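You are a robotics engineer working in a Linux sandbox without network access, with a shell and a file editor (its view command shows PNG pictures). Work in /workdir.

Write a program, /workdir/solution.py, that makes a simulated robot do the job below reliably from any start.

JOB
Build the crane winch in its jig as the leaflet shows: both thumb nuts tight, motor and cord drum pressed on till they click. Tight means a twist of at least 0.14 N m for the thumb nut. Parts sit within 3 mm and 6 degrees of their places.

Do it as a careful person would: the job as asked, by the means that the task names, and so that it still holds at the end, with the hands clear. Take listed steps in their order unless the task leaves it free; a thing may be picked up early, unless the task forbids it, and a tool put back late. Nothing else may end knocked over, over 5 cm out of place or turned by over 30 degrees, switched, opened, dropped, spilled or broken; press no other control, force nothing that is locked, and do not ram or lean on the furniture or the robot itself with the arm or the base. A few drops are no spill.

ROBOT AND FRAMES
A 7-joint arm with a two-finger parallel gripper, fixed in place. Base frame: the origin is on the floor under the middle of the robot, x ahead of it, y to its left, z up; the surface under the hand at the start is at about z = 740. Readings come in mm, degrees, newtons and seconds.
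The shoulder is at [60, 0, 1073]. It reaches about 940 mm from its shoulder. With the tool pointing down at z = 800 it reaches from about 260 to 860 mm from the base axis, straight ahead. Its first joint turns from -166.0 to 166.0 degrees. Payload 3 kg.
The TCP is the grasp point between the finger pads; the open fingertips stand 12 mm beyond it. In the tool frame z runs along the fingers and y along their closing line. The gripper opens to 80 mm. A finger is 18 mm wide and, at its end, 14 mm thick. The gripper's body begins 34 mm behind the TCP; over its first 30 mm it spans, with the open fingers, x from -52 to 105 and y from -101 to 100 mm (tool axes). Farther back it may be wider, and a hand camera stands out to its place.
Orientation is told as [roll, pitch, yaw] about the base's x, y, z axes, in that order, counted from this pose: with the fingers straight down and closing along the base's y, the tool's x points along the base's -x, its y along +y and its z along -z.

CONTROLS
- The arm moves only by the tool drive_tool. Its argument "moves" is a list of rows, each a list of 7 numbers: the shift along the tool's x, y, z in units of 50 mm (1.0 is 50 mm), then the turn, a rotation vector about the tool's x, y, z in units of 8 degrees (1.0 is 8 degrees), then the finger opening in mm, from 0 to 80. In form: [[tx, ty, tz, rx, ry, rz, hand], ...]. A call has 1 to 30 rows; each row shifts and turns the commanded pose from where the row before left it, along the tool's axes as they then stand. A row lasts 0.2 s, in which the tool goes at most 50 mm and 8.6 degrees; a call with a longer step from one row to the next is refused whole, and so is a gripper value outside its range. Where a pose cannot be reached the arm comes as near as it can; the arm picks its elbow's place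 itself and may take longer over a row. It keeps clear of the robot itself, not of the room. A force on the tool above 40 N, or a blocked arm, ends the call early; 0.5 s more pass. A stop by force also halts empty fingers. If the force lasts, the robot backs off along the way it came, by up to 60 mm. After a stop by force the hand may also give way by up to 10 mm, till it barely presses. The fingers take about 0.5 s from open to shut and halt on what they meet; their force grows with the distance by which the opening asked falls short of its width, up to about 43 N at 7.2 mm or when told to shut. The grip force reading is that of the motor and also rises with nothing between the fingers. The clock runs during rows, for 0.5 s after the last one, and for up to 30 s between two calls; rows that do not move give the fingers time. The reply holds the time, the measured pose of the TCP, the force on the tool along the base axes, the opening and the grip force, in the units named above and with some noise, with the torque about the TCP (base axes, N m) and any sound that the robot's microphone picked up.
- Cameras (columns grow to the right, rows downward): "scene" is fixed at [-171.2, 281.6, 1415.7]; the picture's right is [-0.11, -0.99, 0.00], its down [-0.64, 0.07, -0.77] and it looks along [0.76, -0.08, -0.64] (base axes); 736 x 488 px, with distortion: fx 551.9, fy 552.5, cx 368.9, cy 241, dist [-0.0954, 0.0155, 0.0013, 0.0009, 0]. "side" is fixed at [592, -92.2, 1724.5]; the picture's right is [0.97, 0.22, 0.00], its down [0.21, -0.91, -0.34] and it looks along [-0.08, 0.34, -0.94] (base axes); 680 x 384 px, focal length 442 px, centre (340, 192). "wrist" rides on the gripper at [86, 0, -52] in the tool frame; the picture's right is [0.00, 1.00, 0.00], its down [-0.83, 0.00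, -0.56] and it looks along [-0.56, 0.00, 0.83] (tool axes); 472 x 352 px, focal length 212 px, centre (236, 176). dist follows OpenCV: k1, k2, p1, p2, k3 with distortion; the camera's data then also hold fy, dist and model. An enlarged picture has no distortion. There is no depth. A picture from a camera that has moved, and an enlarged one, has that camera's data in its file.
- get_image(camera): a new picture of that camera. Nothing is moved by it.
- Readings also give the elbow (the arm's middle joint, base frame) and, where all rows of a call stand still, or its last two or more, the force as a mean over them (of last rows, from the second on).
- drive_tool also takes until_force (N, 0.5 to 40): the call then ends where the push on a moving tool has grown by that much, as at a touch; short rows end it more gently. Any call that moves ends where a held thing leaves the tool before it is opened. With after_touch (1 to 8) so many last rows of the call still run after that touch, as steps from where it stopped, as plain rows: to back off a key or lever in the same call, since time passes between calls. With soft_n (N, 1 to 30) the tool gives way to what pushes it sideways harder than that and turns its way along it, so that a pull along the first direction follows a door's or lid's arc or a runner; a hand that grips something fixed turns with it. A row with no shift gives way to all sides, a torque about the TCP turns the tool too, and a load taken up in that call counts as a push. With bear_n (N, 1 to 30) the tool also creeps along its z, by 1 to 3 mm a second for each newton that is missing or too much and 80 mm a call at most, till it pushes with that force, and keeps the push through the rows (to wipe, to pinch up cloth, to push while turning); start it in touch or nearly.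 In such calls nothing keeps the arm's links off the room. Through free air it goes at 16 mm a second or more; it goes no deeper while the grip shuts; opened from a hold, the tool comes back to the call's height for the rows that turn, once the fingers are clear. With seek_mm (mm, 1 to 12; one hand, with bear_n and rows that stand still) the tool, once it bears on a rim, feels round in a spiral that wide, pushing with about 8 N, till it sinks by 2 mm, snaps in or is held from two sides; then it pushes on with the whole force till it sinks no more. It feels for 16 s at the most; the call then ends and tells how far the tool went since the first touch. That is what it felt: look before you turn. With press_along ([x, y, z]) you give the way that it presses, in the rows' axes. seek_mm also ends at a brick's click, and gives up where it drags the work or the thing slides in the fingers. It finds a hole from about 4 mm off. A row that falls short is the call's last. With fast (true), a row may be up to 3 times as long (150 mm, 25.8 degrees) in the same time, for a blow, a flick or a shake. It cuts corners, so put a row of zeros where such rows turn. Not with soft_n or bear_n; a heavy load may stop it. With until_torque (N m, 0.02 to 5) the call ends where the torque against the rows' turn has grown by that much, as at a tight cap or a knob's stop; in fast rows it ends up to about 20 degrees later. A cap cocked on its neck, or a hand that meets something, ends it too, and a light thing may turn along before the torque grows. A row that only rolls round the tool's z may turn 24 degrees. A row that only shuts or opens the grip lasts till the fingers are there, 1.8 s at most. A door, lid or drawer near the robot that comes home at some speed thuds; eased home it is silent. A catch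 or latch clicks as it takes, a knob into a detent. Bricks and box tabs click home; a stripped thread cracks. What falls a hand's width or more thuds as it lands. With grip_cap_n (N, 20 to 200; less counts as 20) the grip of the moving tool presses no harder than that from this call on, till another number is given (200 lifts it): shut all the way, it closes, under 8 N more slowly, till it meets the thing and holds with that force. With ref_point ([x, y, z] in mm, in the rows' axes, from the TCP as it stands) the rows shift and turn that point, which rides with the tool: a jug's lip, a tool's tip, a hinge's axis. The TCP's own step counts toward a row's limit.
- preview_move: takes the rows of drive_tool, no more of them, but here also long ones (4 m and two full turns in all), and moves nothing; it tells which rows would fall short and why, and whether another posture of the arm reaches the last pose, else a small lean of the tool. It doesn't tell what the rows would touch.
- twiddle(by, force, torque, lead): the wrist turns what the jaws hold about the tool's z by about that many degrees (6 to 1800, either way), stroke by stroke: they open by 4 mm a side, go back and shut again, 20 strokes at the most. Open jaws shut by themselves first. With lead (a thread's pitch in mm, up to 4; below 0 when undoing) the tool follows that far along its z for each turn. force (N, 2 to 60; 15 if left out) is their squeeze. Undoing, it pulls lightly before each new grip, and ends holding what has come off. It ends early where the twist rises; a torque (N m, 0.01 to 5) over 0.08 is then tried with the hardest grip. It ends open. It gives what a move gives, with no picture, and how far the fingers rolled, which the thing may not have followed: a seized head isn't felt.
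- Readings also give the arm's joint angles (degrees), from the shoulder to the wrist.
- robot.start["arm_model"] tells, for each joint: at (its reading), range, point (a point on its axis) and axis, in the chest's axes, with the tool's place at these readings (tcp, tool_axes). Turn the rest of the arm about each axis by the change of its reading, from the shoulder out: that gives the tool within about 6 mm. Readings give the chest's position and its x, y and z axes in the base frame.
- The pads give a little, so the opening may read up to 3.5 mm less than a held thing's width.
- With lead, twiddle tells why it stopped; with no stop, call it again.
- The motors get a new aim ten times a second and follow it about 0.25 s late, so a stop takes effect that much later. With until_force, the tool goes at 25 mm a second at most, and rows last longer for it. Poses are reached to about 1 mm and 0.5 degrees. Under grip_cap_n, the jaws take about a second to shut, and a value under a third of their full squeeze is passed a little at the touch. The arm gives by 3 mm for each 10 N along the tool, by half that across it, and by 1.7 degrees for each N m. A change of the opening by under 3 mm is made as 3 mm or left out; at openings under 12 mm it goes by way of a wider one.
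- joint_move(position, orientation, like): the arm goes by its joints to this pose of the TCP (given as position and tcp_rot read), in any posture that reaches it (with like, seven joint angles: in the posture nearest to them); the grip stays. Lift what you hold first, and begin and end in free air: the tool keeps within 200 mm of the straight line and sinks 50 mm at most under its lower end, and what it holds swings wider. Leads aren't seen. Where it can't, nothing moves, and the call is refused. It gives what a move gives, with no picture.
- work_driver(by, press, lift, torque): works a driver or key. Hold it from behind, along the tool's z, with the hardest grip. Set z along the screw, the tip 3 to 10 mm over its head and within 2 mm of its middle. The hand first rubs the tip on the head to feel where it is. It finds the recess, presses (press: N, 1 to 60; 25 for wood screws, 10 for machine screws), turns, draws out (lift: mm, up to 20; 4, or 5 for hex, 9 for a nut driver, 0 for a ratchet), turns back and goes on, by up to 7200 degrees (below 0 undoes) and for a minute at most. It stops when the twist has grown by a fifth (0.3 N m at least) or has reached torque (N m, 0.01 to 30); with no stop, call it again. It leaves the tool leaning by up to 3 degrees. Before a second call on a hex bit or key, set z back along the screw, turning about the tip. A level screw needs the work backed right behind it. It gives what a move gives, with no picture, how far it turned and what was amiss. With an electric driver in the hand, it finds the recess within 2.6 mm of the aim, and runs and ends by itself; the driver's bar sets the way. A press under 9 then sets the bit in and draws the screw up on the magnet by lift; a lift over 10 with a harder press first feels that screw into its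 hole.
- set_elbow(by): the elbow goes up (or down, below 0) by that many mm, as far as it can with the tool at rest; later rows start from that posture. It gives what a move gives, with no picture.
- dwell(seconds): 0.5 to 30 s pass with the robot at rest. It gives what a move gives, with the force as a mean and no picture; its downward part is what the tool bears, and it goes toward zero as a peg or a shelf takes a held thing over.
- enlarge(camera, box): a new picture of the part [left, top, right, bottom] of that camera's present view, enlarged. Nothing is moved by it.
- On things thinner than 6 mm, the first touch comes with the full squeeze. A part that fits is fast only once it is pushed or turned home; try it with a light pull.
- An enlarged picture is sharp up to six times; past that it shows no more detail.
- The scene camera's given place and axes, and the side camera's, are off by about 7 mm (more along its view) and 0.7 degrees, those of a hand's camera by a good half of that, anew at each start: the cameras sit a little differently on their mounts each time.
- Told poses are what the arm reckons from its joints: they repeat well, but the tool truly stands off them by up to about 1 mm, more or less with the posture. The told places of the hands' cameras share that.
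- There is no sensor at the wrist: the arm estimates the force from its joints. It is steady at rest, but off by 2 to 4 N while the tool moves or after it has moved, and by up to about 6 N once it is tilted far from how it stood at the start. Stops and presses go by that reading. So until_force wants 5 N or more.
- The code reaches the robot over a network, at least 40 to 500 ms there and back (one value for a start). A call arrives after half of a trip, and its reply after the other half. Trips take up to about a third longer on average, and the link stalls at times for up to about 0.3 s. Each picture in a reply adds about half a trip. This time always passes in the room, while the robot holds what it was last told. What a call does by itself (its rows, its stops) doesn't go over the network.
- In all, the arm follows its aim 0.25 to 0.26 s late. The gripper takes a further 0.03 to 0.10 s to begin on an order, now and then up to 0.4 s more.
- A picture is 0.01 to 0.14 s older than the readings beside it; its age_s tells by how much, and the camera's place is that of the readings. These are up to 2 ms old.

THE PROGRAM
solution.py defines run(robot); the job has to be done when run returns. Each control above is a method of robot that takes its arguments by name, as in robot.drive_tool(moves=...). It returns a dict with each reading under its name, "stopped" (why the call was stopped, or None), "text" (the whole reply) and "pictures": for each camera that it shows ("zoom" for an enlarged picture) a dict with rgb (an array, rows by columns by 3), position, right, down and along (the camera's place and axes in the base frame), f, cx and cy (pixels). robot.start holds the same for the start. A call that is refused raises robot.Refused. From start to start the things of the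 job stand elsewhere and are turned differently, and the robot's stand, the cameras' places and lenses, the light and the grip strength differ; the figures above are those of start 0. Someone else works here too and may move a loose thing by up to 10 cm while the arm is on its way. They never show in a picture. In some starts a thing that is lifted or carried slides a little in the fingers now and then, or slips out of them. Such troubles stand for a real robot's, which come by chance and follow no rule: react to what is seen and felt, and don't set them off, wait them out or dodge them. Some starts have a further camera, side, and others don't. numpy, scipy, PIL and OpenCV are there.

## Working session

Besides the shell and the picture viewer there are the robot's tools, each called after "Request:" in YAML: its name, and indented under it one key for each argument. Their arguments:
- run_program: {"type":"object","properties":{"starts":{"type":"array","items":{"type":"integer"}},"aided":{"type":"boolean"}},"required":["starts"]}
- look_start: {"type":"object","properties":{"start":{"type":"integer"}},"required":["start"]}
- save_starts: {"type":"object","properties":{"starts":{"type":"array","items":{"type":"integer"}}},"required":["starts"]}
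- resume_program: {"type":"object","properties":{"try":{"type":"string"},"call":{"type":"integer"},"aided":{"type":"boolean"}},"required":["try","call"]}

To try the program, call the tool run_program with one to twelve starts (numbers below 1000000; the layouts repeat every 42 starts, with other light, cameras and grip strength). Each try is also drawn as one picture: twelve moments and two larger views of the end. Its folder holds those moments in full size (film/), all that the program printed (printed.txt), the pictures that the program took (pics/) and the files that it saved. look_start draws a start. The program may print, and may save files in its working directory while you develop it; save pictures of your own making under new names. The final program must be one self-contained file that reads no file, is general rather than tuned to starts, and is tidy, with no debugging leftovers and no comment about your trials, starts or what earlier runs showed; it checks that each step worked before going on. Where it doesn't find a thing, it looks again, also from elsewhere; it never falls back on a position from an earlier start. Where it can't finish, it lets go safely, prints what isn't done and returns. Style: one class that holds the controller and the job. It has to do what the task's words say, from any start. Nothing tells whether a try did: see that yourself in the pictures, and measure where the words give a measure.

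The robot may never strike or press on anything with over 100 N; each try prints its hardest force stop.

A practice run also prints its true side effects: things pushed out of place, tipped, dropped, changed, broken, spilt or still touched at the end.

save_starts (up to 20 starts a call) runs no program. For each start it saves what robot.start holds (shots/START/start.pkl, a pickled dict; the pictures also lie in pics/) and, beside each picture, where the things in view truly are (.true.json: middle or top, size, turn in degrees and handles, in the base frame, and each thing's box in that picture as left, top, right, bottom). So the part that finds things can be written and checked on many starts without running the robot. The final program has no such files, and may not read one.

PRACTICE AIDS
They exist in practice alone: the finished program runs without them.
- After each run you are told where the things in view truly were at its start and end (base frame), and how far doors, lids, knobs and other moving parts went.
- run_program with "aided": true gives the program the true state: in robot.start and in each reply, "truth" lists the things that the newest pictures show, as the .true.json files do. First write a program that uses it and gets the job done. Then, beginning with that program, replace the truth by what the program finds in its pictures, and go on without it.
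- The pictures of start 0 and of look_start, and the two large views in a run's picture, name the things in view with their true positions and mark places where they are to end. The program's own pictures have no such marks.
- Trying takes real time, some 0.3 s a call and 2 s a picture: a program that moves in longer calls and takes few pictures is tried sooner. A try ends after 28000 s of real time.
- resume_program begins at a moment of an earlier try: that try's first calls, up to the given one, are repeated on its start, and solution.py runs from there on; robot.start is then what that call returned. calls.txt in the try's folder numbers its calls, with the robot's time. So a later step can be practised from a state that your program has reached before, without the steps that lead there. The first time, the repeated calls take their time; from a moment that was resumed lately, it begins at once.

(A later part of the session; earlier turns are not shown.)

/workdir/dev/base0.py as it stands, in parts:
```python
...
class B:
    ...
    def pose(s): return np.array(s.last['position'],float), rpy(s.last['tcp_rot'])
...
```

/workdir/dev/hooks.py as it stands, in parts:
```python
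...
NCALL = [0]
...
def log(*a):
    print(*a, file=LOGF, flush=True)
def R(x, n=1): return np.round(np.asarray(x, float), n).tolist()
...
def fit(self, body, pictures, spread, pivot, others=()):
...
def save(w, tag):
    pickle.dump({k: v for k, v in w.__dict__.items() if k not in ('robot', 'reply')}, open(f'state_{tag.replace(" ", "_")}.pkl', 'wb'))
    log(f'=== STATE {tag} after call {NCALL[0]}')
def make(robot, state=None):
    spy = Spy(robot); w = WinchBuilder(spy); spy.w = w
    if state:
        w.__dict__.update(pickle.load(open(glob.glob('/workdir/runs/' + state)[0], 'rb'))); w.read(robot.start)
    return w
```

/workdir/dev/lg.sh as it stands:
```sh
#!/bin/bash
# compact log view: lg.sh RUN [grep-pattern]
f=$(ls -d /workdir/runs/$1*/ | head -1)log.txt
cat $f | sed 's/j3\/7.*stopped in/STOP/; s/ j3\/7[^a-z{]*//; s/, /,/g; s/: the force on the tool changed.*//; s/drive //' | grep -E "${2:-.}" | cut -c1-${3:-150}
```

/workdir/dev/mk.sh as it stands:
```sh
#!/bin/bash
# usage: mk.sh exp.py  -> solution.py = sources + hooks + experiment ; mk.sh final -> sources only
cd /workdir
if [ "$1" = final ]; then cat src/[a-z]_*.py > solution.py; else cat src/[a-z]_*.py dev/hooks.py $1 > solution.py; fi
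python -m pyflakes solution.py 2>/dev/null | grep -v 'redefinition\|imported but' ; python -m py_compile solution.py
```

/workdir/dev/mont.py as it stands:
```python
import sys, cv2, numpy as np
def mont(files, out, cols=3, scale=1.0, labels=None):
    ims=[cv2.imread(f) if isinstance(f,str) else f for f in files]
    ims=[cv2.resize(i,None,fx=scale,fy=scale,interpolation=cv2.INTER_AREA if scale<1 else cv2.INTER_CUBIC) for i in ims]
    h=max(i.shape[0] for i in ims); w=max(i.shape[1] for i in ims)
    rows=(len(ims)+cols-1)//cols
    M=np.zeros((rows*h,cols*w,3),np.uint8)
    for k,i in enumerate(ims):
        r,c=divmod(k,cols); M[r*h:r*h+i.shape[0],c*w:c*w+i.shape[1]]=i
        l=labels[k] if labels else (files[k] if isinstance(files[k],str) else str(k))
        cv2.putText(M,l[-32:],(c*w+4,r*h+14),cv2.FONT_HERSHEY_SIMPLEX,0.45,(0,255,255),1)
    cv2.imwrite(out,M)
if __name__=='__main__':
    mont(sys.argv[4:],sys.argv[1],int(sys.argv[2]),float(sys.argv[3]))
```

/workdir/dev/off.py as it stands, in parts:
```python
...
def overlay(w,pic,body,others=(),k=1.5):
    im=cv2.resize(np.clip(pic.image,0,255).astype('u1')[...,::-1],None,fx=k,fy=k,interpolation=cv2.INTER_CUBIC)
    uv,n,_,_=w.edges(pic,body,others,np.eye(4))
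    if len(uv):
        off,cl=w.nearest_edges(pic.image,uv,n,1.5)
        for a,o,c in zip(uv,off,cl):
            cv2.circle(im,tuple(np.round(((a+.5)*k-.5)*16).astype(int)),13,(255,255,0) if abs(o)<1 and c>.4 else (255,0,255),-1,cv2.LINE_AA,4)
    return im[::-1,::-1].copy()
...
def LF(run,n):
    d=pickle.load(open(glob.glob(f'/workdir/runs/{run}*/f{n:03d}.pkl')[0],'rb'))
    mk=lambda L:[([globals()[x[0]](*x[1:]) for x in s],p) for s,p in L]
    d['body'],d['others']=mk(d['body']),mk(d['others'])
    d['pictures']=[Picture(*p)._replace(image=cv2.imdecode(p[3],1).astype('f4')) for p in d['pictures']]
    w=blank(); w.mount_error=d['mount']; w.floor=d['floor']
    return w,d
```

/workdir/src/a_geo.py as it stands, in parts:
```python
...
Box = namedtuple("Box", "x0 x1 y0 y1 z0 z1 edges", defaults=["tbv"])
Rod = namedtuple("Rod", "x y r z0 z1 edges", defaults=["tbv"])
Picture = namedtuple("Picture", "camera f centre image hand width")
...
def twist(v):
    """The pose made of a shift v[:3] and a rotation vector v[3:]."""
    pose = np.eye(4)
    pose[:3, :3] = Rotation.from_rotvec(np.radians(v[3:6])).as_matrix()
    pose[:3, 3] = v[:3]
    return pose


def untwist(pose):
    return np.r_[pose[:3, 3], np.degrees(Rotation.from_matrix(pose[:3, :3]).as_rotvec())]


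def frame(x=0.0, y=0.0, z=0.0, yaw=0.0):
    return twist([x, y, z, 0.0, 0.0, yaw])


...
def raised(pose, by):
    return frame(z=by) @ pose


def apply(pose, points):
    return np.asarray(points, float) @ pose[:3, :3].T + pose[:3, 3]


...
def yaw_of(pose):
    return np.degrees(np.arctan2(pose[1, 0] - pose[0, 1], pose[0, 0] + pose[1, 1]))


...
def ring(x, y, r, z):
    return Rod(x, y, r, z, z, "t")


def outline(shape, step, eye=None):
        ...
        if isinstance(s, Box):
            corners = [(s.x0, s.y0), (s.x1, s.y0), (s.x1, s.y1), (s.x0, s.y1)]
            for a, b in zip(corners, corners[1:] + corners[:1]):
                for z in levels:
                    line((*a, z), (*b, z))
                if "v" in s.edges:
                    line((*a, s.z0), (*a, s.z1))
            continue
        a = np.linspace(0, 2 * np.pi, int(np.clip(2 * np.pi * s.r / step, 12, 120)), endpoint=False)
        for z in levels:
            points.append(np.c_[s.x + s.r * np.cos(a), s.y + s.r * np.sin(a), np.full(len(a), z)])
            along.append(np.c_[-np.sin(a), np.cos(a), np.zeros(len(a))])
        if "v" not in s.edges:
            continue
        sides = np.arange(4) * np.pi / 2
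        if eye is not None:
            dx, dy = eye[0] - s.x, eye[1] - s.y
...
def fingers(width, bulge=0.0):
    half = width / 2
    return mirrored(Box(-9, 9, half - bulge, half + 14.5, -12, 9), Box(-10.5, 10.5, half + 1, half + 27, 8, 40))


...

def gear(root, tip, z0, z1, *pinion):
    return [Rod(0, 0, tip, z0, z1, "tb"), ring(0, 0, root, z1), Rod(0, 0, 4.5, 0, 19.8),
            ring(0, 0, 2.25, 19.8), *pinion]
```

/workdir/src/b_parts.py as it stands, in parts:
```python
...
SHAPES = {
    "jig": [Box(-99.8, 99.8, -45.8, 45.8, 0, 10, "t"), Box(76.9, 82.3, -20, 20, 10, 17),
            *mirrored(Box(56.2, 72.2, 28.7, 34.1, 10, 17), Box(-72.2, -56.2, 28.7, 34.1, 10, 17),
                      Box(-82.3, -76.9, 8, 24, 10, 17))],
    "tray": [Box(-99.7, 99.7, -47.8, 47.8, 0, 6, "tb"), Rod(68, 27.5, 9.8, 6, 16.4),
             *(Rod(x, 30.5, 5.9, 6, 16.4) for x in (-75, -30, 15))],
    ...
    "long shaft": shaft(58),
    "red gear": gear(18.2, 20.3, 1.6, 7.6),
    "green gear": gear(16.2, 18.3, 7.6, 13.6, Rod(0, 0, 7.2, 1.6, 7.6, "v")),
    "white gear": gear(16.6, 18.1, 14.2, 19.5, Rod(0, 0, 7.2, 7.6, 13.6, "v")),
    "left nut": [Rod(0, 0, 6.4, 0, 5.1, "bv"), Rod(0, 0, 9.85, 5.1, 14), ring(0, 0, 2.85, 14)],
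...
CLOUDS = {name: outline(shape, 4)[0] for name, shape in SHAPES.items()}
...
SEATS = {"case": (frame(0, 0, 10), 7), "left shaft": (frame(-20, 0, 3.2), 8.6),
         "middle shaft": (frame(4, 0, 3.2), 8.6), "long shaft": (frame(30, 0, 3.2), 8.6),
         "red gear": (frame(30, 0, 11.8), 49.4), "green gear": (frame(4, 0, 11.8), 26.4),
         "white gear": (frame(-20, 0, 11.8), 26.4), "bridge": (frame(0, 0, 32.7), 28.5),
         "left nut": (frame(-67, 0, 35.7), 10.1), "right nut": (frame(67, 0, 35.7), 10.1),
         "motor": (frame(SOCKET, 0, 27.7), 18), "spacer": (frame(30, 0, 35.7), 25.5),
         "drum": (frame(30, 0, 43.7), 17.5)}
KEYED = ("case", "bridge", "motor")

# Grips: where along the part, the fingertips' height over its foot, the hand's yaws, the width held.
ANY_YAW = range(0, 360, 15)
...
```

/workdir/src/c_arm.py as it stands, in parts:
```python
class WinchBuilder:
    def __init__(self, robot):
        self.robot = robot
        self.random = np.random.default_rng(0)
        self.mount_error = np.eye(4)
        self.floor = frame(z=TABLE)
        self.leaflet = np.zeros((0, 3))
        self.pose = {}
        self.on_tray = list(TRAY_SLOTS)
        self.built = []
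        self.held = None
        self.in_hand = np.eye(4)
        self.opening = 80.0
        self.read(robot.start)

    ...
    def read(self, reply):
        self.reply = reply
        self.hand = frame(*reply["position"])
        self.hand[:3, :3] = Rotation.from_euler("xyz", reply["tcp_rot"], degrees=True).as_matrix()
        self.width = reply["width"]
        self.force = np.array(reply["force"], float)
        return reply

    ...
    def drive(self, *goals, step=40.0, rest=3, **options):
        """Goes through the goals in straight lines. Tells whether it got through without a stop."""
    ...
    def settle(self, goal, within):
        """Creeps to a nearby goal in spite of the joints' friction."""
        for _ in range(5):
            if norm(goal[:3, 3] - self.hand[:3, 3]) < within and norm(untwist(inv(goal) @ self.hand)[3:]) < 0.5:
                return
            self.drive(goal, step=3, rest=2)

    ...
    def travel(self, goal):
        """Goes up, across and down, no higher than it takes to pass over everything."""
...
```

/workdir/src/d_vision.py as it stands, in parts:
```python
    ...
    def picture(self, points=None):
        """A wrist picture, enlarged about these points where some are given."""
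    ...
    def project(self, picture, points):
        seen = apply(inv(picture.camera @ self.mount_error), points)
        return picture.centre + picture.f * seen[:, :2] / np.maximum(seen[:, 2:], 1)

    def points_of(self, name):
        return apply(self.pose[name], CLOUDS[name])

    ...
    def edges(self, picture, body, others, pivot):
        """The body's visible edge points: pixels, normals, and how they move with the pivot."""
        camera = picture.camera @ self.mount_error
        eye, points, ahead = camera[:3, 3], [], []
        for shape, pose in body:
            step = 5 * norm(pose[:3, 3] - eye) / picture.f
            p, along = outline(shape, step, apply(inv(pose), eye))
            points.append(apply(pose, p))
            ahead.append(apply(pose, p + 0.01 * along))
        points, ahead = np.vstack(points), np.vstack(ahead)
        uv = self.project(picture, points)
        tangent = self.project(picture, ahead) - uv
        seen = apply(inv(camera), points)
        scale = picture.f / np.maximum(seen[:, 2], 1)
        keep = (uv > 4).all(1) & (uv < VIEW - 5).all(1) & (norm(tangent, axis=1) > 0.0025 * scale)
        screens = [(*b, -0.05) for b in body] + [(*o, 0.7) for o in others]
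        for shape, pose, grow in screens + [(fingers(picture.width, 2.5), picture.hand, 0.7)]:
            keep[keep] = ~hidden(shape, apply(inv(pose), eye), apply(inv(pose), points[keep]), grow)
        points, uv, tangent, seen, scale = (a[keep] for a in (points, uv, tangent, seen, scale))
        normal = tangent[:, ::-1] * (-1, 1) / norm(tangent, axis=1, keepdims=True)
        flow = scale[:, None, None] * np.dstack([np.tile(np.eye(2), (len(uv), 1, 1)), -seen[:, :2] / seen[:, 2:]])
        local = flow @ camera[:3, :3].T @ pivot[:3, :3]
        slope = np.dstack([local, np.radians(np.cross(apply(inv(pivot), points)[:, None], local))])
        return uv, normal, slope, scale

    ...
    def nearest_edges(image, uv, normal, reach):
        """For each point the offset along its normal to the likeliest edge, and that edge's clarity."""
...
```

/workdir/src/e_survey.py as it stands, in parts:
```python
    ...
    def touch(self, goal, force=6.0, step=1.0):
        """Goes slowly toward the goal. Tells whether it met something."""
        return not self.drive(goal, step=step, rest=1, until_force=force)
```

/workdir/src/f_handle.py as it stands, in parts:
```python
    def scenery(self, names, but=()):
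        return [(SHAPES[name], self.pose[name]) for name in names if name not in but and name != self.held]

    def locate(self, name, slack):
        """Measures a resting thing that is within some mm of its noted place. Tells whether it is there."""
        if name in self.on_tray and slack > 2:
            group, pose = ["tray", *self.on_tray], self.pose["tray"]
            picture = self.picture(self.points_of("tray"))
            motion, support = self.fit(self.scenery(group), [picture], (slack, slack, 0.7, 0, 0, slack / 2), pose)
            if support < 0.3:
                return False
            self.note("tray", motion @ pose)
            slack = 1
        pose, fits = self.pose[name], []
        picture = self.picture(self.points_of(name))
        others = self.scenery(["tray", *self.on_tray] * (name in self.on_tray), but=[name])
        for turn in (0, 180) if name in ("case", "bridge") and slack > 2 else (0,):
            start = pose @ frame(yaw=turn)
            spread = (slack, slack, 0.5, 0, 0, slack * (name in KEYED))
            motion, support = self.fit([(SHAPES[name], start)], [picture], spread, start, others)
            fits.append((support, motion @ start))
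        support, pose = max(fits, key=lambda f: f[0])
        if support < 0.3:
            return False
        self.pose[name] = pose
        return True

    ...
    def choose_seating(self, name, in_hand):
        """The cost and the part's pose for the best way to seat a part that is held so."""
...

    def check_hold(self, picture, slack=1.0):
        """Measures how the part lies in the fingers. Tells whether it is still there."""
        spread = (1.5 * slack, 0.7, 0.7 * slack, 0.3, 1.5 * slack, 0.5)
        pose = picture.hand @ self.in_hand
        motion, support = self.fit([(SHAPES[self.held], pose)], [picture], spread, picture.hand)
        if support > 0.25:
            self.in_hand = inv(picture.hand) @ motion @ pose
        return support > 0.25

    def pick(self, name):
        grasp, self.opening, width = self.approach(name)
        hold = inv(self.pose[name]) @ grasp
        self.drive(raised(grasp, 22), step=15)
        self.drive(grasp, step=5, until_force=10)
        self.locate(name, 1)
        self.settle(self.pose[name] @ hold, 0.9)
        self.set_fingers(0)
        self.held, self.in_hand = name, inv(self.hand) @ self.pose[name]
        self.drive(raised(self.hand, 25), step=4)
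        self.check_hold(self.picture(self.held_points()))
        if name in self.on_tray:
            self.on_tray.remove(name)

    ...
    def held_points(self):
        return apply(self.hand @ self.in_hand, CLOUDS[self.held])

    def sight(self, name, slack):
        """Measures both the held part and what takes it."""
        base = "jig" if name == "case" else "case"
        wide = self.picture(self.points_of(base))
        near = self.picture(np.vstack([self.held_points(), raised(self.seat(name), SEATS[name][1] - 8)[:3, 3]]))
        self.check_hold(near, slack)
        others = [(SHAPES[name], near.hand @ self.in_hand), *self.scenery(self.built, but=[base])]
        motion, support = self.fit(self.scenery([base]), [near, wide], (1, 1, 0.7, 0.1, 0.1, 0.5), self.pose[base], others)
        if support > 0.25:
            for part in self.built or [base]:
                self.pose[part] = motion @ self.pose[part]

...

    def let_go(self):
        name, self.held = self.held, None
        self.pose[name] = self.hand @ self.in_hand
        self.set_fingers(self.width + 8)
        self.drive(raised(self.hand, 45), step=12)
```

Request:
resume_program:
  try: "010_start7"
  call: 131

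```text
start 7: the program ran to its end; ended at 239 s after 27 calls; force stops 0; side effects: none; picture: runs/012_start7/film.png
truly, at the start (base frame, mm): winch case middle [85.0, 537.0, 763.0], turned -27.0 degrees; long shaft middle [493.0, 589.0, 775.0], turned -168.0 degrees; short shaft middle [537.0, 598.0, 763.0], turned -168.0 degrees; short shaft middle [581.0, 608.0, 763.0], turned -168.0 degrees; red gear middle [577.0, 556.0, 756.0], turned -168.0 degrees; green gear middle [641.0, 569.0, 756.0], turned -168.0 degrees; white gear middle [514.0, 542.0, 756.0], turned -168.0 degrees; bridge plate middle [91.0, 356.0, 746.0], turned 17.0 degrees; spacer middle [261.0, 286.0, 744.0], turned 25.0 degrees; thumb nut middle [397.0, 415.0, 747.0], turned -114.0 degrees; thumb nut middle [387.0, 294.0, 747.0], turned -129.0 degrees; winch motor middle [634.0, 616.0, 766.0], turned 12.0 degrees; cord drum middle [303.0, 378.0, 752.0], turned -99.0 degrees; centre column middle [-200.0, 517.0, 801.0], turned 0.0 degrees; top knob middle [-215.0, 362.0, 755.0], turned 0.0 degrees; collar middle [-205.0, 432.0, 744.0], turned 180.0 degrees
truly, at the end (base frame, mm): winch case middle [325.0, 517.0, 773.0], turned 0.0 degrees; long shaft middle [360.0, 516.0, 782.0], turned -165.0 degrees; short shaft middle [335.0, 517.0, 770.0], turned -165.0 degrees; short shaft middle [310.0, 517.0, 770.0], turned -151.0 degrees; red gear middle [576.0, 556.0, 756.0], turned -168.0 degrees; green gear middle [640.0, 570.0, 756.0], turned -168.0 degrees; white gear middle [513.0, 543.0, 756.0], turned -168.0 degrees; bridge plate middle [91.0, 356.0, 746.0], turned 17.0 degrees; spacer middle [261.0, 286.0, 744.0], turned 25.0 degrees; thumb nut middle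 [397.0, 415.0, 747.0], turned -114.0 degrees; thumb nut middle [387.0, 294.0, 747.0], turned -129.0 degrees; winch motor middle [633.0, 616.0, 766.0], turned 12.0 degrees; cord drum middle [303.0, 378.0, 752.0], turned -99.0 degrees; gear stand middle [572.0, 576.0, 749.0], turned 12.0 degrees; leaflet middle [219.0, 773.0, 873.0], turned -1.0 degrees
```

```bash
cd /workdir && dev/lg.sh 012 'fit' 200; python dev/mont.py dev/m1.png 4 0.95 runs/012_start7/f0*.jpg
```

```text
   fit1 red gear q=0.27 d [-1.22,1.29,0.04,-0.0,0.0,-0.0] at [245.73,40.2,5.4] 12.4 tilt 0.0
   fit2 red gear q=0.25 d [-1.0,1.49,0.02,-0.0,-0.0,-0.0] at [245.91,40.44,5.37] 12.4 tilt 0.0
   fit3 red gear q=0.29 d [-0.22,0.48,0.04,-0.0,0.0,-0.0] at [246.89,39.62,5.4] 12.4 tilt 0.0
   fit4 red gear q=0.29 d [-0.05,0.63,0.03,0.0,0.0,-0.0] at [247.02,39.81,5.39] 12.4 tilt 0.0
   fit5 green gear q=0.26 d [-0.01,0.19,0.06,0.0,0.0,-0.0] at [310.64,53.32,5.42] 12.4 tilt 0.0
   fit6 green gear q=0.26 d [0.15,0.39,0.05,-0.0,0.0,-0.0] at [310.75,53.55,5.41] 12.4 tilt 0.0
   fit7 white gear q=0.31 d [-0.98,1.65,0.06,-0.0,0.0,-0.0] at [182.4,26.67,5.41] 12.4 tilt 0.0
   fit8 white gear q=0.36 d [-0.73,0.81,0.04,-0.0,-0.0,-0.0] at [182.82,25.9,5.4] 12.4 tilt 0.0
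   fit9 white gear q=0.24 d [-0.64,1.24,0.22,0.0,-0.0,-0.0] at [182.82,26.34,5.58] 12.4 tilt 0.0
   fit10 white gear q=0.31 d [0.14,1.39,0.23,-0.0,-0.0,-0.0] at [183.56,26.65,5.59] 12.4 tilt 0.0
   fit11 motor q=0.00 d [0.0,0.0,0.0,-0.0,-0.0,-0.0] at [303.44,100.18,7.36] 12.4 tilt 0.0
```

View /workdir/dev/m1.png

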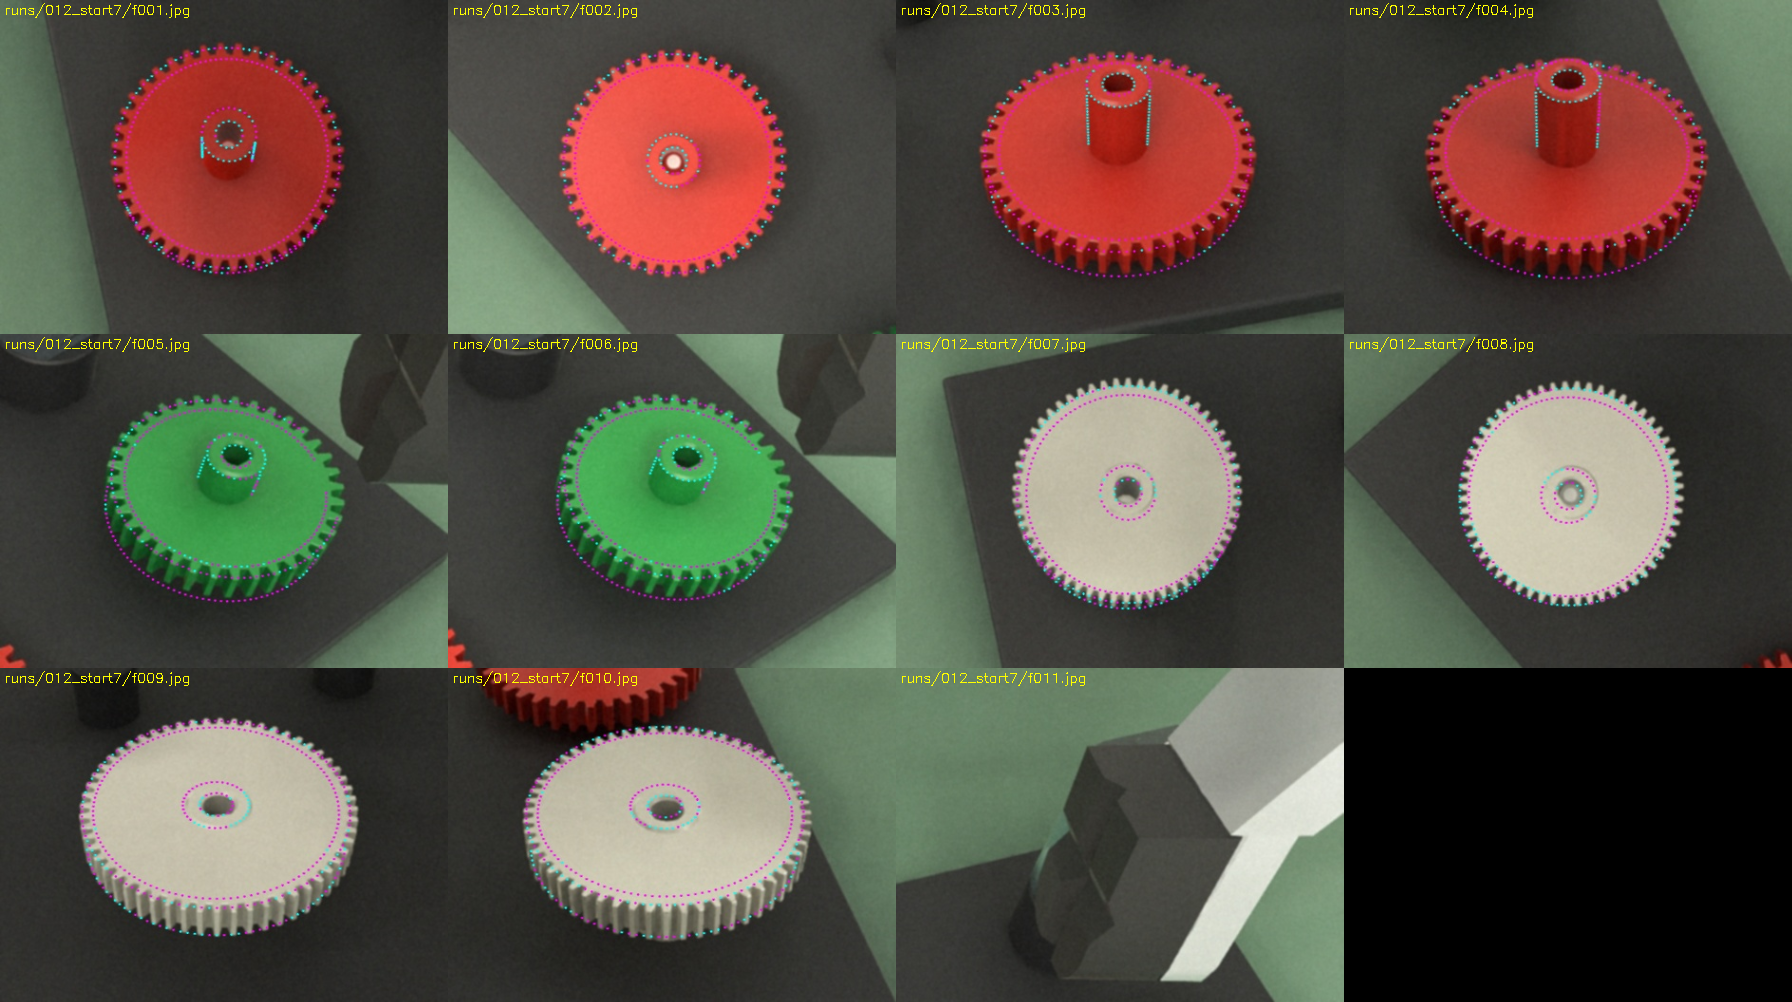

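```bash
cd /workdir/dev && cat > t3.py <<'EOF'
from off import *
from scipy.optimize import minimize
ims=[]
for n,z in ((2,7.6),(5,13.6),(8,19.5)):
    w,d=LF('012',n); p=d['pictures'][0]; P=d['motion']@d['body'][0][1]
    a=np.linspace(0,2*np.pi,1440,endpoint=False); r=np.arange(15,23,.05)
    def polar(c):
        G=np.stack([c[0]+r[:,None]*np.cos(a),c[1]+r[:,None]*np.sin(a),np.full((len(r),len(a)),z)],-1).reshape(-1,3)
        uv=w.project(p,apply(P,G)).astype('f4').reshape(len(r),len(a),2)
        return cv2.remap(p.image,uv,None,cv2.INTER_CUBIC)
    I=polar((0,0)).sum(2); F=np.abs(np.fft.rfft(I,axis=1))[:,25:70].sum(0); N=25+F.argmax()
    res=minimize(lambda c:-(np.abs(np.fft.rfft(polar(c).sum(2),axis=1)[:,N])**2).sum()**.5,[0,0],method='Nelder-Mead',options=dict(initial_simplex=[[0,0],[.3,0],[0,.3]]))
    I=polar(res.x); ph=np.angle(np.fft.rfft(I.sum(2),axis=1)[:,N].sum())
    t=((a*N+ph)/(2*np.pi)+.5)%1; b=(t*24).astype(int)
    tooth=np.stack([I[:,b==k].mean(1) for k in range(24)],1).sum(2)
    lo,hi=tooth[-1].mean(),tooth[0].mean(); m=(tooth-lo)/(hi-lo)
    print(n,'N',N,res.x.round(2),'phase',round(np.degrees(-ph/N),2),'radius by phase',[round(float(r[np.argmax(m[:,k]<.5)]),2) for k in range(24)])
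    ims.append(np.clip(I[::-1,:,::-1],0,255).astype('u1'))
w,d=LF('012',3); ims.append(np.hstack([cv2.resize(LF('012',n)[1]['pictures'][0].image[y-40:y+40,x-60:x+60,::-1].astype('u1'),None,fx=3,fy=3,interpolation=cv2.INTER_CUBIC)[::-1,::-1] for n,x,y in ((2,236,181),(3,238,262),(4,238,266),(10,243,203))]))
cv2.imwrite('m1.png',np.vstack(ims))
EOF
python t3.py
```

```text
2 N 40 [-0.03  0.06] phase -0.32 radius by phase [18.95, 19.0, 19.0, 19.0, 19.1, 19.35, 19.9, 20.45, 20.9, 21.0, 21.05, 21.05, 21.05, 21.05, 21.0, 20.9, 20.4, 19.9, 19.4, 19.1, 19.0, 19.0, 18.95, 18.95]
5 N 36 [0.27 0.21] phase -0.42 radius by phase [17.05, 17.05, 17.05, 17.1, 17.15, 17.55, 18.0, 18.5, 19.0, 19.1, 19.15, 19.15, 19.15, 19.15, 19.1, 19.0, 18.65, 18.0, 17.55, 17.25, 17.1, 17.05, 17.05, 17.05]
8 N 55 [0.24 0.35] phase 0.66 radius by phase [17.4, 17.4, 17.5, 17.6, 17.75, 17.9, 18.05, 18.2, 18.35, 18.4, 18.45, 18.45, 18.45, 18.45, 18.4, 18.35, 18.25, 18.1, 17.95, 17.75, 17.6, 17.5, 17.45, 17.4]
```

View /workdir/dev/m1.png

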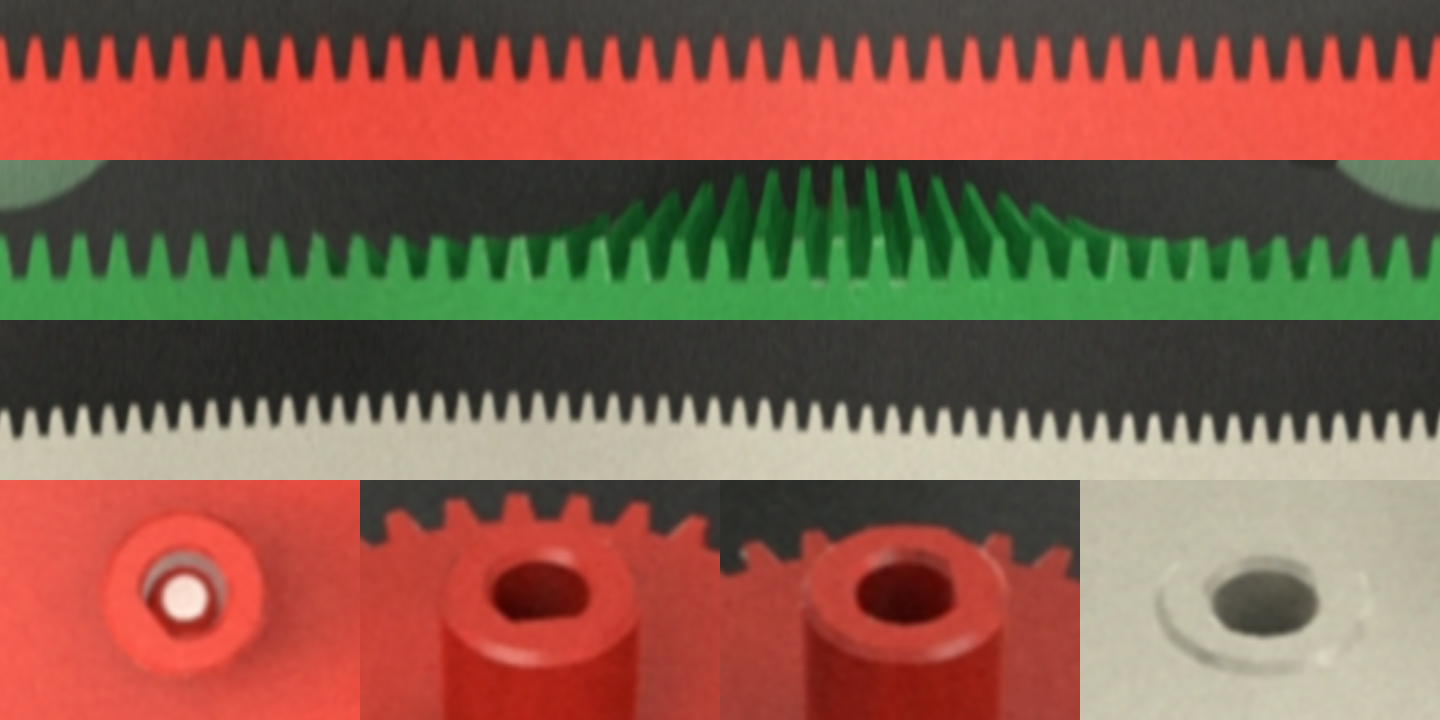

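```bash
cd /workdir && python - <<'EOF'
s=open('src/a_geo.py').read()
s=s.replace('''Rod = namedtuple("Rod", "x y r z0 z1 edges", defaults=["tbv"])''','''Rod = namedtuple("Rod", "x y r z0 z1 edges teeth tip", defaults=["tbv", 0, 0])''')
s=s.replace('''        a = np.linspace(0, 2 * np.pi, int(np.clip(''','''        if s.teeth:
            a = (np.arange(s.teeth)[:, None] + (-0.14, 0.14, 0.33, 0.67)).ravel() * 2 * np.pi / s.teeth
            r = np.tile((s.tip, s.tip, s.r, s.r), s.teeth)
            for z, every in ((s.z1, 1), (s.z0, 4)):
                corners = np.c_[s.x + r * np.cos(a), s.y + r * np.sin(a), np.full(len(a), z)]
                sides = (np.roll(corners, -1, 0) - corners)[::every]
                points.append(corners[::every] + sides / 2)
                along.append(sides / norm(sides, axis=1, keepdims=True))
            continue
        a = np.linspace(0, 2 * np.pi, int(np.clip(''')
s=s[:s.index('def gear(')]+'''def gear(teeth, root, tip, z0, z1, *pinion):
    return [Rod(0, 0, root, z0, z1, "", teeth, tip), Rod(0, 0, 4.5, 0, 19.7), ring(0, 0, 2.25, 19.7), *pinion]


'''
open('src/a_geo.py','w').write(s)
s=open('src/b_parts.py').read()
s=s.replace('gear(18.2, 20.3,','gear(40, 18.9, 21.0,').replace('gear(16.2, 18.3,','gear(36, 16.9, 19.0,').replace('gear(16.6, 18.1,','gear(54, 17.2, 18.6,')
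open('src/b_parts.py','w').write(s)
EOF
cat >> dev/off.py <<'EOF'
def refine(cases,make,P,spread,sd=0.4,quiet=False,show=None,hunt=True):
    """cases: list of (w,picture,pose,others); make(P)->shape; joint LSQ of P and each pose."""
    P=dict(P); P0=dict(P); keys=list(P); spread=np.maximum(spread,1e-4); n=len(keys)
    poses=[(w.fit([(make(P),T)],[p],spread,T,o)[0] if hunt else np.eye(4))@T for w,p,T,o in cases]
    for reach in (4,3,3,2,2,1.5,1.5):
        A=np.diag(np.r_[[sd**-2.]*n,np.tile(spread**-2,len(cases))]); 
        g=np.r_[[(P0[k]-P[k])/sd**2 for k in keys],np.concatenate([-untwist(inv(c[2])@T)/spread**2 for c,T in zip(cases,poses)])]; qs=[]
        for i,((w,p,_,o),T) in enumerate(zip(cases,poses)):
            uv,nr,sl,sc=w.edges(p,[(make(P),T)],o,T); J=np.zeros((len(uv),len(g)))
            for j,k in enumerate(keys):
                u2=w.edges(p,[(make({**P,k:P[k]+1e-7}),T)],o,T)[0]
                if len(u2)==len(uv): J[:,j]=((u2-uv)*nr).sum(1)/1e-7
            J[:,n+6*i:n+6*i+6]=np.einsum('ni,nij->nj',nr,sl)
            off,cl=w.nearest_edges(p.image,uv,nr,reach); wt=cl/(1+(off/(.5*reach))**2)**2/1.0
            A+=(J.T*wt)@J; g+=(J.T*wt)@off; qs.append(round(float((cl*(abs(off)<1)).mean()),2))
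        x=np.linalg.solve(A,g)
        for j,k in enumerate(keys): P[k]+=x[j]
        poses=[T@twist(x[n+6*i:n+6*i+6]) for i,T in enumerate(poses)]
    s=np.sqrt(np.diag(inv(A)))
    print(' '.join(f'{k}={P[k]:.2f}({s[j]:.2f})' for j,k in enumerate(keys)),'q',qs)
    if not quiet:
        for c,T in zip(cases,poses): print('    ',np.round(untwist(inv(c[0].floor)@T),2).tolist())
    if show is not None: show+= [overlay(w,p,[(make(P),T)],o,1) for (w,p,_,o),T in zip(cases,poses)]
    return P
def case_of(run,n,fitted=True,i=0,pic=-1):
    w,d=LF(run,n); return (w,d['pictures'][pic],(d['motion'] if fitted else np.eye(4))@d['body'][i][1],d['others'])
EOF
cd dev && cat > t4.py <<'EOF'
from off import *
ims=[]
sp=np.array([1,1,.3,.2,.2,3])
mk=lambda N:(lambda P:[Rod(0,0,P['root'],P['z0'],P['z1'],'',N,P['tip']),Rod(0,0,P['hub'],0,P['top']),ring(0,0,P['bore'],P['top'])])
B=dict(hub=4.5,top=19.7,bore=2.25)
refine([case_of('012',n) for n in (1,2,3,4)]+[case_of('011',n) for n in (2,3)],mk(40),dict(root=18.9,tip=21,z0=1.6,z1=7.6,**B),sp,show=ims)
refine([case_of('012',n) for n in (5,6)],mk(36),dict(root=16.9,tip=19,z0=7.6,z1=13.6,**B),sp,show=ims)
for N in (53,54,55,56): refine([case_of('012',n) for n in (7,8,9,10)],mk(N),dict(root=17.2,tip=18.6,z0=14.2,z1=19.5,**B),sp,quiet=N!=54,show=ims if N==54 else None)
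mont(ims[2:],'m1.png',5,0.8)
EOF
python t4.py
```

```text
root=19.01(0.04) tip=21.06(0.04) z0=1.74(0.22) z1=7.69(0.20) hub=4.50(0.01) top=19.79(0.18) bore=2.15(0.02) q [0.81, 0.79, 0.82, 0.83, 0.87, 0.79]
     [245.62, 40.2, 5.37, -0.03, 0.07, 12.09]
     [245.87, 40.5, 5.24, 0.02, -0.06, 12.07]
     [246.88, 39.68, 5.5, 0.18, -0.01, 12.06]
     [246.69, 39.87, 5.79, 0.12, -0.15, 12.07]
     [247.01, 40.11, 5.51, -0.02, 0.01, 12.04]
     [247.17, 40.29, 5.88, -0.01, 0.03, 12.1]
root=17.02(0.05) tip=19.07(0.05) z0=7.70(0.26) z1=13.60(0.23) hub=4.54(0.03) top=19.71(0.22) bore=2.14(0.04) q [0.83, 0.81]
     [310.83, 53.61, 5.5, 0.13, -0.03, 11.97]
     [310.87, 53.76, 5.4, 0.12, -0.04, 11.98]
root=17.48(0.04) tip=18.77(0.04) z0=14.86(0.22) z1=19.33(0.21) hub=4.56(0.02) top=19.42(0.21) bore=2.16(0.02) q [0.59, 0.57, 0.52, 0.56]
root=17.49(0.04) tip=18.73(0.04) z0=14.70(0.22) z1=19.41(0.21) hub=4.56(0.02) top=19.42(0.21) bore=2.16(0.02) q [0.57, 0.58, 0.53, 0.57]
     [181.73, 26.56, 5.55, -0.02, -0.0, 6.94]
     [182.57, 26.68, 5.24, 0.02, 0.0, 14.13]
     [183.2, 26.43, 5.62, 0.01, 0.05, 15.52]
     [183.09, 26.37, 5.64, 0.08, -0.11, 12.48]
root=17.27(0.04) tip=18.61(0.04) z0=14.33(0.22) z1=19.46(0.21) hub=4.33(0.03) top=19.64(0.21) bore=2.34(0.04) q [0.55, 0.54, 0.62, 0.59]
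root=17.48(0.04) tip=18.80(0.04) z0=14.85(0.21) z1=19.33(0.20) hub=4.56(0.02) top=19.42(0.21) bore=2.17(0.02) q [0.92, 0.86, 0.91, 0.91]
```

```bash
cd /workdir && python - <<'EOF'
s=open('src/b_parts.py').read()
s=s.replace('gear(40, 18.9, 21.0, 1.6, 7.6','gear(40, 19.0, 21.05, 1.7, 7.7').replace('gear(36, 16.9, 19.0, 7.6, 13.6','gear(36, 17.0, 19.05, 7.7, 13.6').replace('gear(54, 17.2, 18.6, 14.2, 19.5','gear(56, 17.5, 18.8, 14.8, 19.4')
s=s.replace('KEYED = ("case", "bridge", "motor")','''KEYED = ("case", "bridge", "motor")
AXLES = {"red gear": "long shaft", "green gear": "middle shaft", "white gear": "left shaft", "bridge": "long shaft",
         "spacer": "long shaft", "drum": "long shaft"}''')
open('src/b_parts.py','w').write(s)
s=open('src/a_geo.py').read()
s=s.replace('ring(0, 0, 2.25, 19.7)','ring(0, 0, 2.15, 19.7)')
open('src/a_geo.py','w').write(s)
s=open('src/d_vision.py').read()
s=s.replace('(fingers(picture.width, 2.5), picture.hand, 0.7)','(fingers(picture.width, 0 if self.held else 1.5), picture.hand, 0.5)')
open('src/d_vision.py','w').write(s)
s=open('src/f_handle.py').read()
s=s.replace("slack * (name in KEYED))","2 * slack if name in KEYED else 4)")
a=s.index('    def check_hold'); b=s.index('    def pick(')
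s=s[:a]+'''    def check_hold(self, picture):
        """Measures how the part lies in the fingers. Tells whether it is still there."""
        pose, fits = picture.hand @ self.taken, []
        pivot = picture.hand @ self.taken @ frame(*inv(self.taken)[:3, 3], -yaw_of(self.taken))
        for spread in ((0.5, 0.7, 0.3, 0.3, 0.3, 1.5), (3, 0.7, 3, 0.5, 6, 2)):
            motion, support = self.fit([(SHAPES[self.held], pose)], [picture], spread, pivot)
            fits.append((support, inv(picture.hand) @ motion @ pose))
        slid = fits[1][0] > fits[0][0] + 0.1
        support, in_hand = fits[slid]
        if support > 0.35:
            self.in_hand = in_hand
            if slid:
                self.taken = in_hand
        return support > 0.35

'''+s[b:]
s=s.replace("self.held, self.in_hand = name, inv(self.hand) @ self.pose[name]","self.held = name\n        self.taken = self.in_hand = inv(self.hand) @ self.pose[name]")
a=s.index('    def sight'); b=s.index('    def let_go')
s=s[:a]+'''    def sight(self, name):
        """Measures both the held part and what takes it."""
        base = "jig" if name == "case" else "case"
        wide = self.picture(self.points_of(base))
        near = self.picture(np.vstack([self.held_points(), raised(self.seat(name), SEATS[name][1] - 8)[:3, 3]]))
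        self.check_hold(near)
        held = (SHAPES[name], near.hand @ self.in_hand)
        others = [held, *self.scenery(self.built, but=[base])]
        motion, support = self.fit(self.scenery([base]), [near, wide], (1, 1, 0.7, 0.1, 0.1, 0.5), self.pose[base], others)
        if support > 0.25:
            for part in self.built or [base]:
                self.pose[part] = motion @ self.pose[part]
        if name in AXLES:
            axle = AXLES[name]
            others = [held, *self.scenery(self.built, but=[axle])]
            foot = self.seat(axle)
            motion, support = self.fit([(SHAPES[axle], foot)], [near], (0.15, 0.15, 0, 1, 1, 0), foot, others)

    def line_up(self, name):
        """Brings the held part to just over its seat."""
        entry = SEATS[name][1]
        turn = inv(self.seat(name)) @ self.choose_seating(name, self.in_hand)[1]
        self.travel(raised(self.seat(name) @ turn, entry + (38 if name in AXLES else 12)) @ inv(self.in_hand))
        self.sight(name)
        self.drive(raised(self.seat(name) @ turn, entry + 2.5) @ inv(self.in_hand), step=6)
        self.sight(name)
        self.settle(raised(self.seat(name) @ turn, entry + 2) @ inv(self.in_hand), 0.45)
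        return self.seat(name) @ turn

'''+s[b:]
open('src/f_handle.py','w').write(s)
s=open('src/c_arm.py').read()
s=s.replace("self.in_hand = np.eye(4)","self.taken = self.in_hand = np.eye(4)")
open('src/c_arm.py','w').write(s)
EOF
cat > dev/x.py <<'EOF'
def verify(w,name):
    pose=w.seat(name)@frame(yaw=0 if name in KEYED else yaw_of(w.pose[name])-yaw_of(w.seat(name))); pic=w.picture(apply(pose,CLOUDS[name]))
    m,q=w.fit([(SHAPES[name],pose)],[pic],(1,1,2,1,1,3),pose,w.scenery(w.built))
    w.pose[name]=m@pose if name=='case' else pose; w.built.append(name)
def run(robot):
    w=make(robot,'010_start7/state_long_shaft.pkl'); NCALL[0]=131
    for name in list(SEATS)[4:8]:
        w.pick(name)
        seat=w.line_up(name)
        log('  ERR',R(untwist(inv(seat)@w.hand@w.in_hand),2),'inhand',R(untwist(w.in_hand),2))
        save(w,'over '+name)
        for dx,dy in ((0,0),(.8,0),(-.8,0),(0,.8),(0,-.8)):
            if dx or dy:
                w.drive(raised(w.hand,4),step=2); w.settle(raised(seat@frame(dx,dy),SEATS[name][1]+2)@inv(w.in_hand),.45)
            t=w.touch(raised(seat@frame(dx,dy),-4)@inv(w.in_hand))
            e=untwist(inv(seat)@w.hand@w.in_hand); log('  ERR',t,R(e,2))
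            if e[2]<SEATS[name][1]-3: break
        if e[2]>2: return
        w.let_go(); verify(w,name); save(w,name)
EOF
dev/mk.sh dev/x.py
```

```text
(no output)
```

Request:
resume_program:
  try: "010_start7"
  call: 131

```text
start 7: the program ran to its end; ended at 271 s after 44 calls; force stops 0; side effects: wi gear green is still touched; picture: runs/013_start7/film.png
truly, at the start (base frame, mm): winch case middle [85.0, 537.0, 763.0], turned -27.0 degrees; long shaft middle [493.0, 589.0, 775.0], turned -168.0 degrees; short shaft middle [537.0, 598.0, 763.0], turned -168.0 degrees; short shaft middle [581.0, 608.0, 763.0], turned -168.0 degrees; red gear middle [577.0, 556.0, 756.0], turned -168.0 degrees; green gear middle [641.0, 569.0, 756.0], turned -168.0 degrees; white gear middle [514.0, 542.0, 756.0], turned -168.0 degrees; bridge plate middle [91.0, 356.0, 746.0], turned 17.0 degrees; spacer middle [261.0, 286.0, 744.0], turned 25.0 degrees; thumb nut middle [397.0, 415.0, 747.0], turned -114.0 degrees; thumb nut middle [387.0, 294.0, 747.0], turned -129.0 degrees; winch motor middle [634.0, 616.0, 766.0], turned 12.0 degrees; cord drum middle [303.0, 378.0, 752.0], turned -99.0 degrees; centre column middle [-200.0, 517.0, 801.0], turned 0.0 degrees; top knob middle [-215.0, 362.0, 755.0], turned 0.0 degrees; collar middle [-205.0, 432.0, 744.0], turned 180.0 degrees
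truly, at the end (base frame, mm): winch case middle [326.0, 518.0, 773.0], turned 0.0 degrees; long shaft middle [361.0, 518.0, 782.0], turned -163.0 degrees; short shaft middle [335.0, 518.0, 770.0], turned -167.0 degrees; short shaft middle [310.0, 517.0, 770.0], turned -151.0 degrees; red gear middle [361.0, 518.0, 772.0], turned -150.0 degrees; green gear middle [335.0, 518.0, 779.0], turned 150.0 degrees; white gear middle [512.0, 543.0, 756.0], turned -168.0 degrees; bridge plate middle [91.0, 356.0, 746.0], turned 17.0 degrees; spacer middle [261.0, 286.0, 744.0], turned 25.0 degrees; thumb nut middle [397.0, 415.0, 747.0], turned -114.0 degrees; thumb nut middle [387.0, 294.0, 747.0], turned -129.0 degrees; winch motor middle [632.0, 617.0, 766.0], turned 12.0 degrees; cord drum middle [303.0, 378.0, 752.0], turned -99.0 degrees; gear stand middle [571.0, 576.0, 749.0], turned 12.0 degrees; leaflet middle [219.0, 773.0, 873.0], turned -1.0 degrees
```

```bash
cd /workdir && dev/lg.sh 013 'fit|ERR|STOP|TEXT|STATE' 130
```

```text
   fit1 tray+red gear+green gear+white gear+moto q=0.68 d [0.31,0.95,0.65,-0.0,0.0,-0.24] at [243.02,59.74,0.01] 12.1 tilt 0.0
   fit2 red gear q=0.86 d [-0.23,-0.01,-0.33,0.0,-0.0,-0.11] at [247.0,40.12,5.68] 12.0 tilt 0.0
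   fit3 red gear q=0.78 d [-0.18,0.1,0.27,-0.0,-0.0,0.02] at [246.8,40.18,5.95] 12.0 tilt 0.0
   fit4 red gear q=0.50 d [0.38,-0.31,0.34,-0.05,0.01,-0.09] at [246.64,40.63,31.28] 12.0 tilt 0.1
   fit5 red gear q=0.74 d [-0.39,-0.21,1.05,-0.04,-0.44,0.06] at [247.24,40.66,31.98] 12.2 tilt 0.5
   fit6 red gear q=0.61 d [-0.13,-0.03,0.04,-0.02,-0.01,-0.06] at [31.43,1.78,108.29] 29.7 tilt 0.3
   fit7 red gear q=0.68 d [1.1,-0.06,-0.59,0.04,-0.28,-0.51] at [30.28,1.12,107.66] 29.3 tilt 0.5
   fit8 case q=0.75 d [0.03,-0.14,-0.07,-0.03,0.0,-0.01] at [0.88,0.94,9.92] -0.1 tilt 0.1
   fit9 long shaft q=0.89 d [-0.05,-0.02,0.0,1.85,-1.29,-0.0] at [30.84,0.89,13.1] -0.1 tilt 2.3
   fit10 red gear q=0.70 d [-0.04,-0.02,0.0,-0.02,-0.02,-0.04] at [30.64,1.86,73.7] 29.7 tilt 0.3
   fit11 red gear q=0.70 d [-0.05,-0.02,0.02,-0.05,-0.24,-0.04] at [30.57,1.82,73.71] 29.7 tilt 0.2
   fit12 case q=0.77 d [-0.14,0.03,-0.1,-0.01,0.02,0.02] at [0.74,0.96,9.82] -0.0 tilt 0.1
   fit13 long shaft q=0.98 d [-0.01,-0.0,-0.0,0.84,0.32,-0.0] at [30.74,0.94,13.0] -0.0 tilt 1.0
  ERR [-0.48,0.15,51.3,0.1,0.34,0.2] inhand [-0.5,-0.09,-20.91,-0.55,-0.07,179.97]
=== STATE over red gear after call 148
#149 t219 n30 {'until_force': 6.0} p [30.24,1.19,91.6] [-0.2,0.0,-149.8] F [0.7,-1.1,1.2] w 8.0 STOP row 7': "the force on the too
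  ERR True [0.17,0.69,49.1,0.1,0.34,0.2]
#154 t235 n28 {'until_force': 6.0} p [30.64,1.19,43.5] [-0.3,0.5,-149.8] F [0.5,-1.5,1.7] w 8.0 STOP row 24': "the force on the to
  ERR True [0.72,0.48,1.0,0.2,-0.16,0.2]
   fit14 red gear q=0.86 d [0.19,0.56,-0.27,-0.15,-0.09,-0.03] at [30.63,1.51,21.32] 30.2 tilt 0.1
=== STATE red gear after call 157
   fit15 tray+green gear+white gear+motor q=0.65 d [-1.13,0.67,-0.04,0.0,0.0,-0.26] at [241.77,60.15,-0.04] 11.9 tilt 0.0
   fit16 green gear q=0.81 d [-0.03,-0.06,-0.22,-0.0,-0.0,-0.01] at [309.48,53.91,5.74] 11.9 tilt 0.0
   fit17 green gear q=0.78 d [-0.36,0.07,0.26,-0.0,0.0,-0.02] at [309.12,53.9,6.0] 11.8 tilt 0.0
   fit18 green gear q=0.51 d [0.07,0.21,0.06,-0.05,-0.01,0.14] at [308.27,53.6,30.91] 12.0 tilt 0.0
   fit19 green gear q=0.52 d [-0.34,0.24,0.63,-0.2,-0.14,0.14] at [308.53,53.85,31.47] 12.0 tilt 0.2
   fit20 green gear q=0.49 d [0.06,0.2,0.03,-0.06,0.02,-0.03] at [4.21,1.81,85.52] -30.2 tilt 0.3
   fit21 green gear q=0.57 d [-0.85,0.37,1.41,-0.2,0.19,0.1] at [5.17,1.7,86.91] -30.0 tilt 0.2
   fit22 case q=0.69 d [-0.28,-0.22,-0.31,-0.01,-0.01,0.08] at [0.46,0.74,9.5] 0.0 tilt 0.0
   fit23 middle shaft q=0.56 d [-0.01,0.04,0.0,-0.24,-0.51,0.0] at [4.45,0.78,12.7] 0.0 tilt 0.5
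   fit24 green gear q=0.47 d [0.01,0.21,0.05,-0.05,-0.0,0.12] at [4.11,1.78,50.0] -30.1 tilt 0.3
   fit25 green gear q=0.57 d [-0.68,0.34,1.19,-0.19,0.18,0.1] at [4.86,1.69,51.15] -30.1 tilt 0.5
   fit26 case q=0.77 d [-0.43,0.1,0.43,0.0,0.04,-0.03] at [0.03,0.84,9.93] 0.0 tilt 0.1
   fit27 middle shaft q=0.00 d [0.0,0.0,0.0,-0.0,-0.0,0.0] at [4.04,0.84,13.13] 0.0 tilt 0.1
  ERR [-0.3,0.23,28.13,0.05,-0.05,0.21] inhand [4.07,-0.04,-20.71,-26.19,-7.21,148.02]
=== STATE over green gear after call 174
#175 t271 n30 {'until_force': 6.0} p [0.85,0.44,48.7] [-0.2,20.1,-179.8] F [0.0,-4.2,0.3] w 33.1 STOP row 25': "the force on the t
  ERR True [0.2,-0.19,6.13,0.05,-0.05,0.21]
```

```bash
cd /workdir && python dev/mont.py dev/m1.png 3 1.15 runs/013_start7/f0{09,07,23,24,25,26}.jpg
```

```text
(no output)
```

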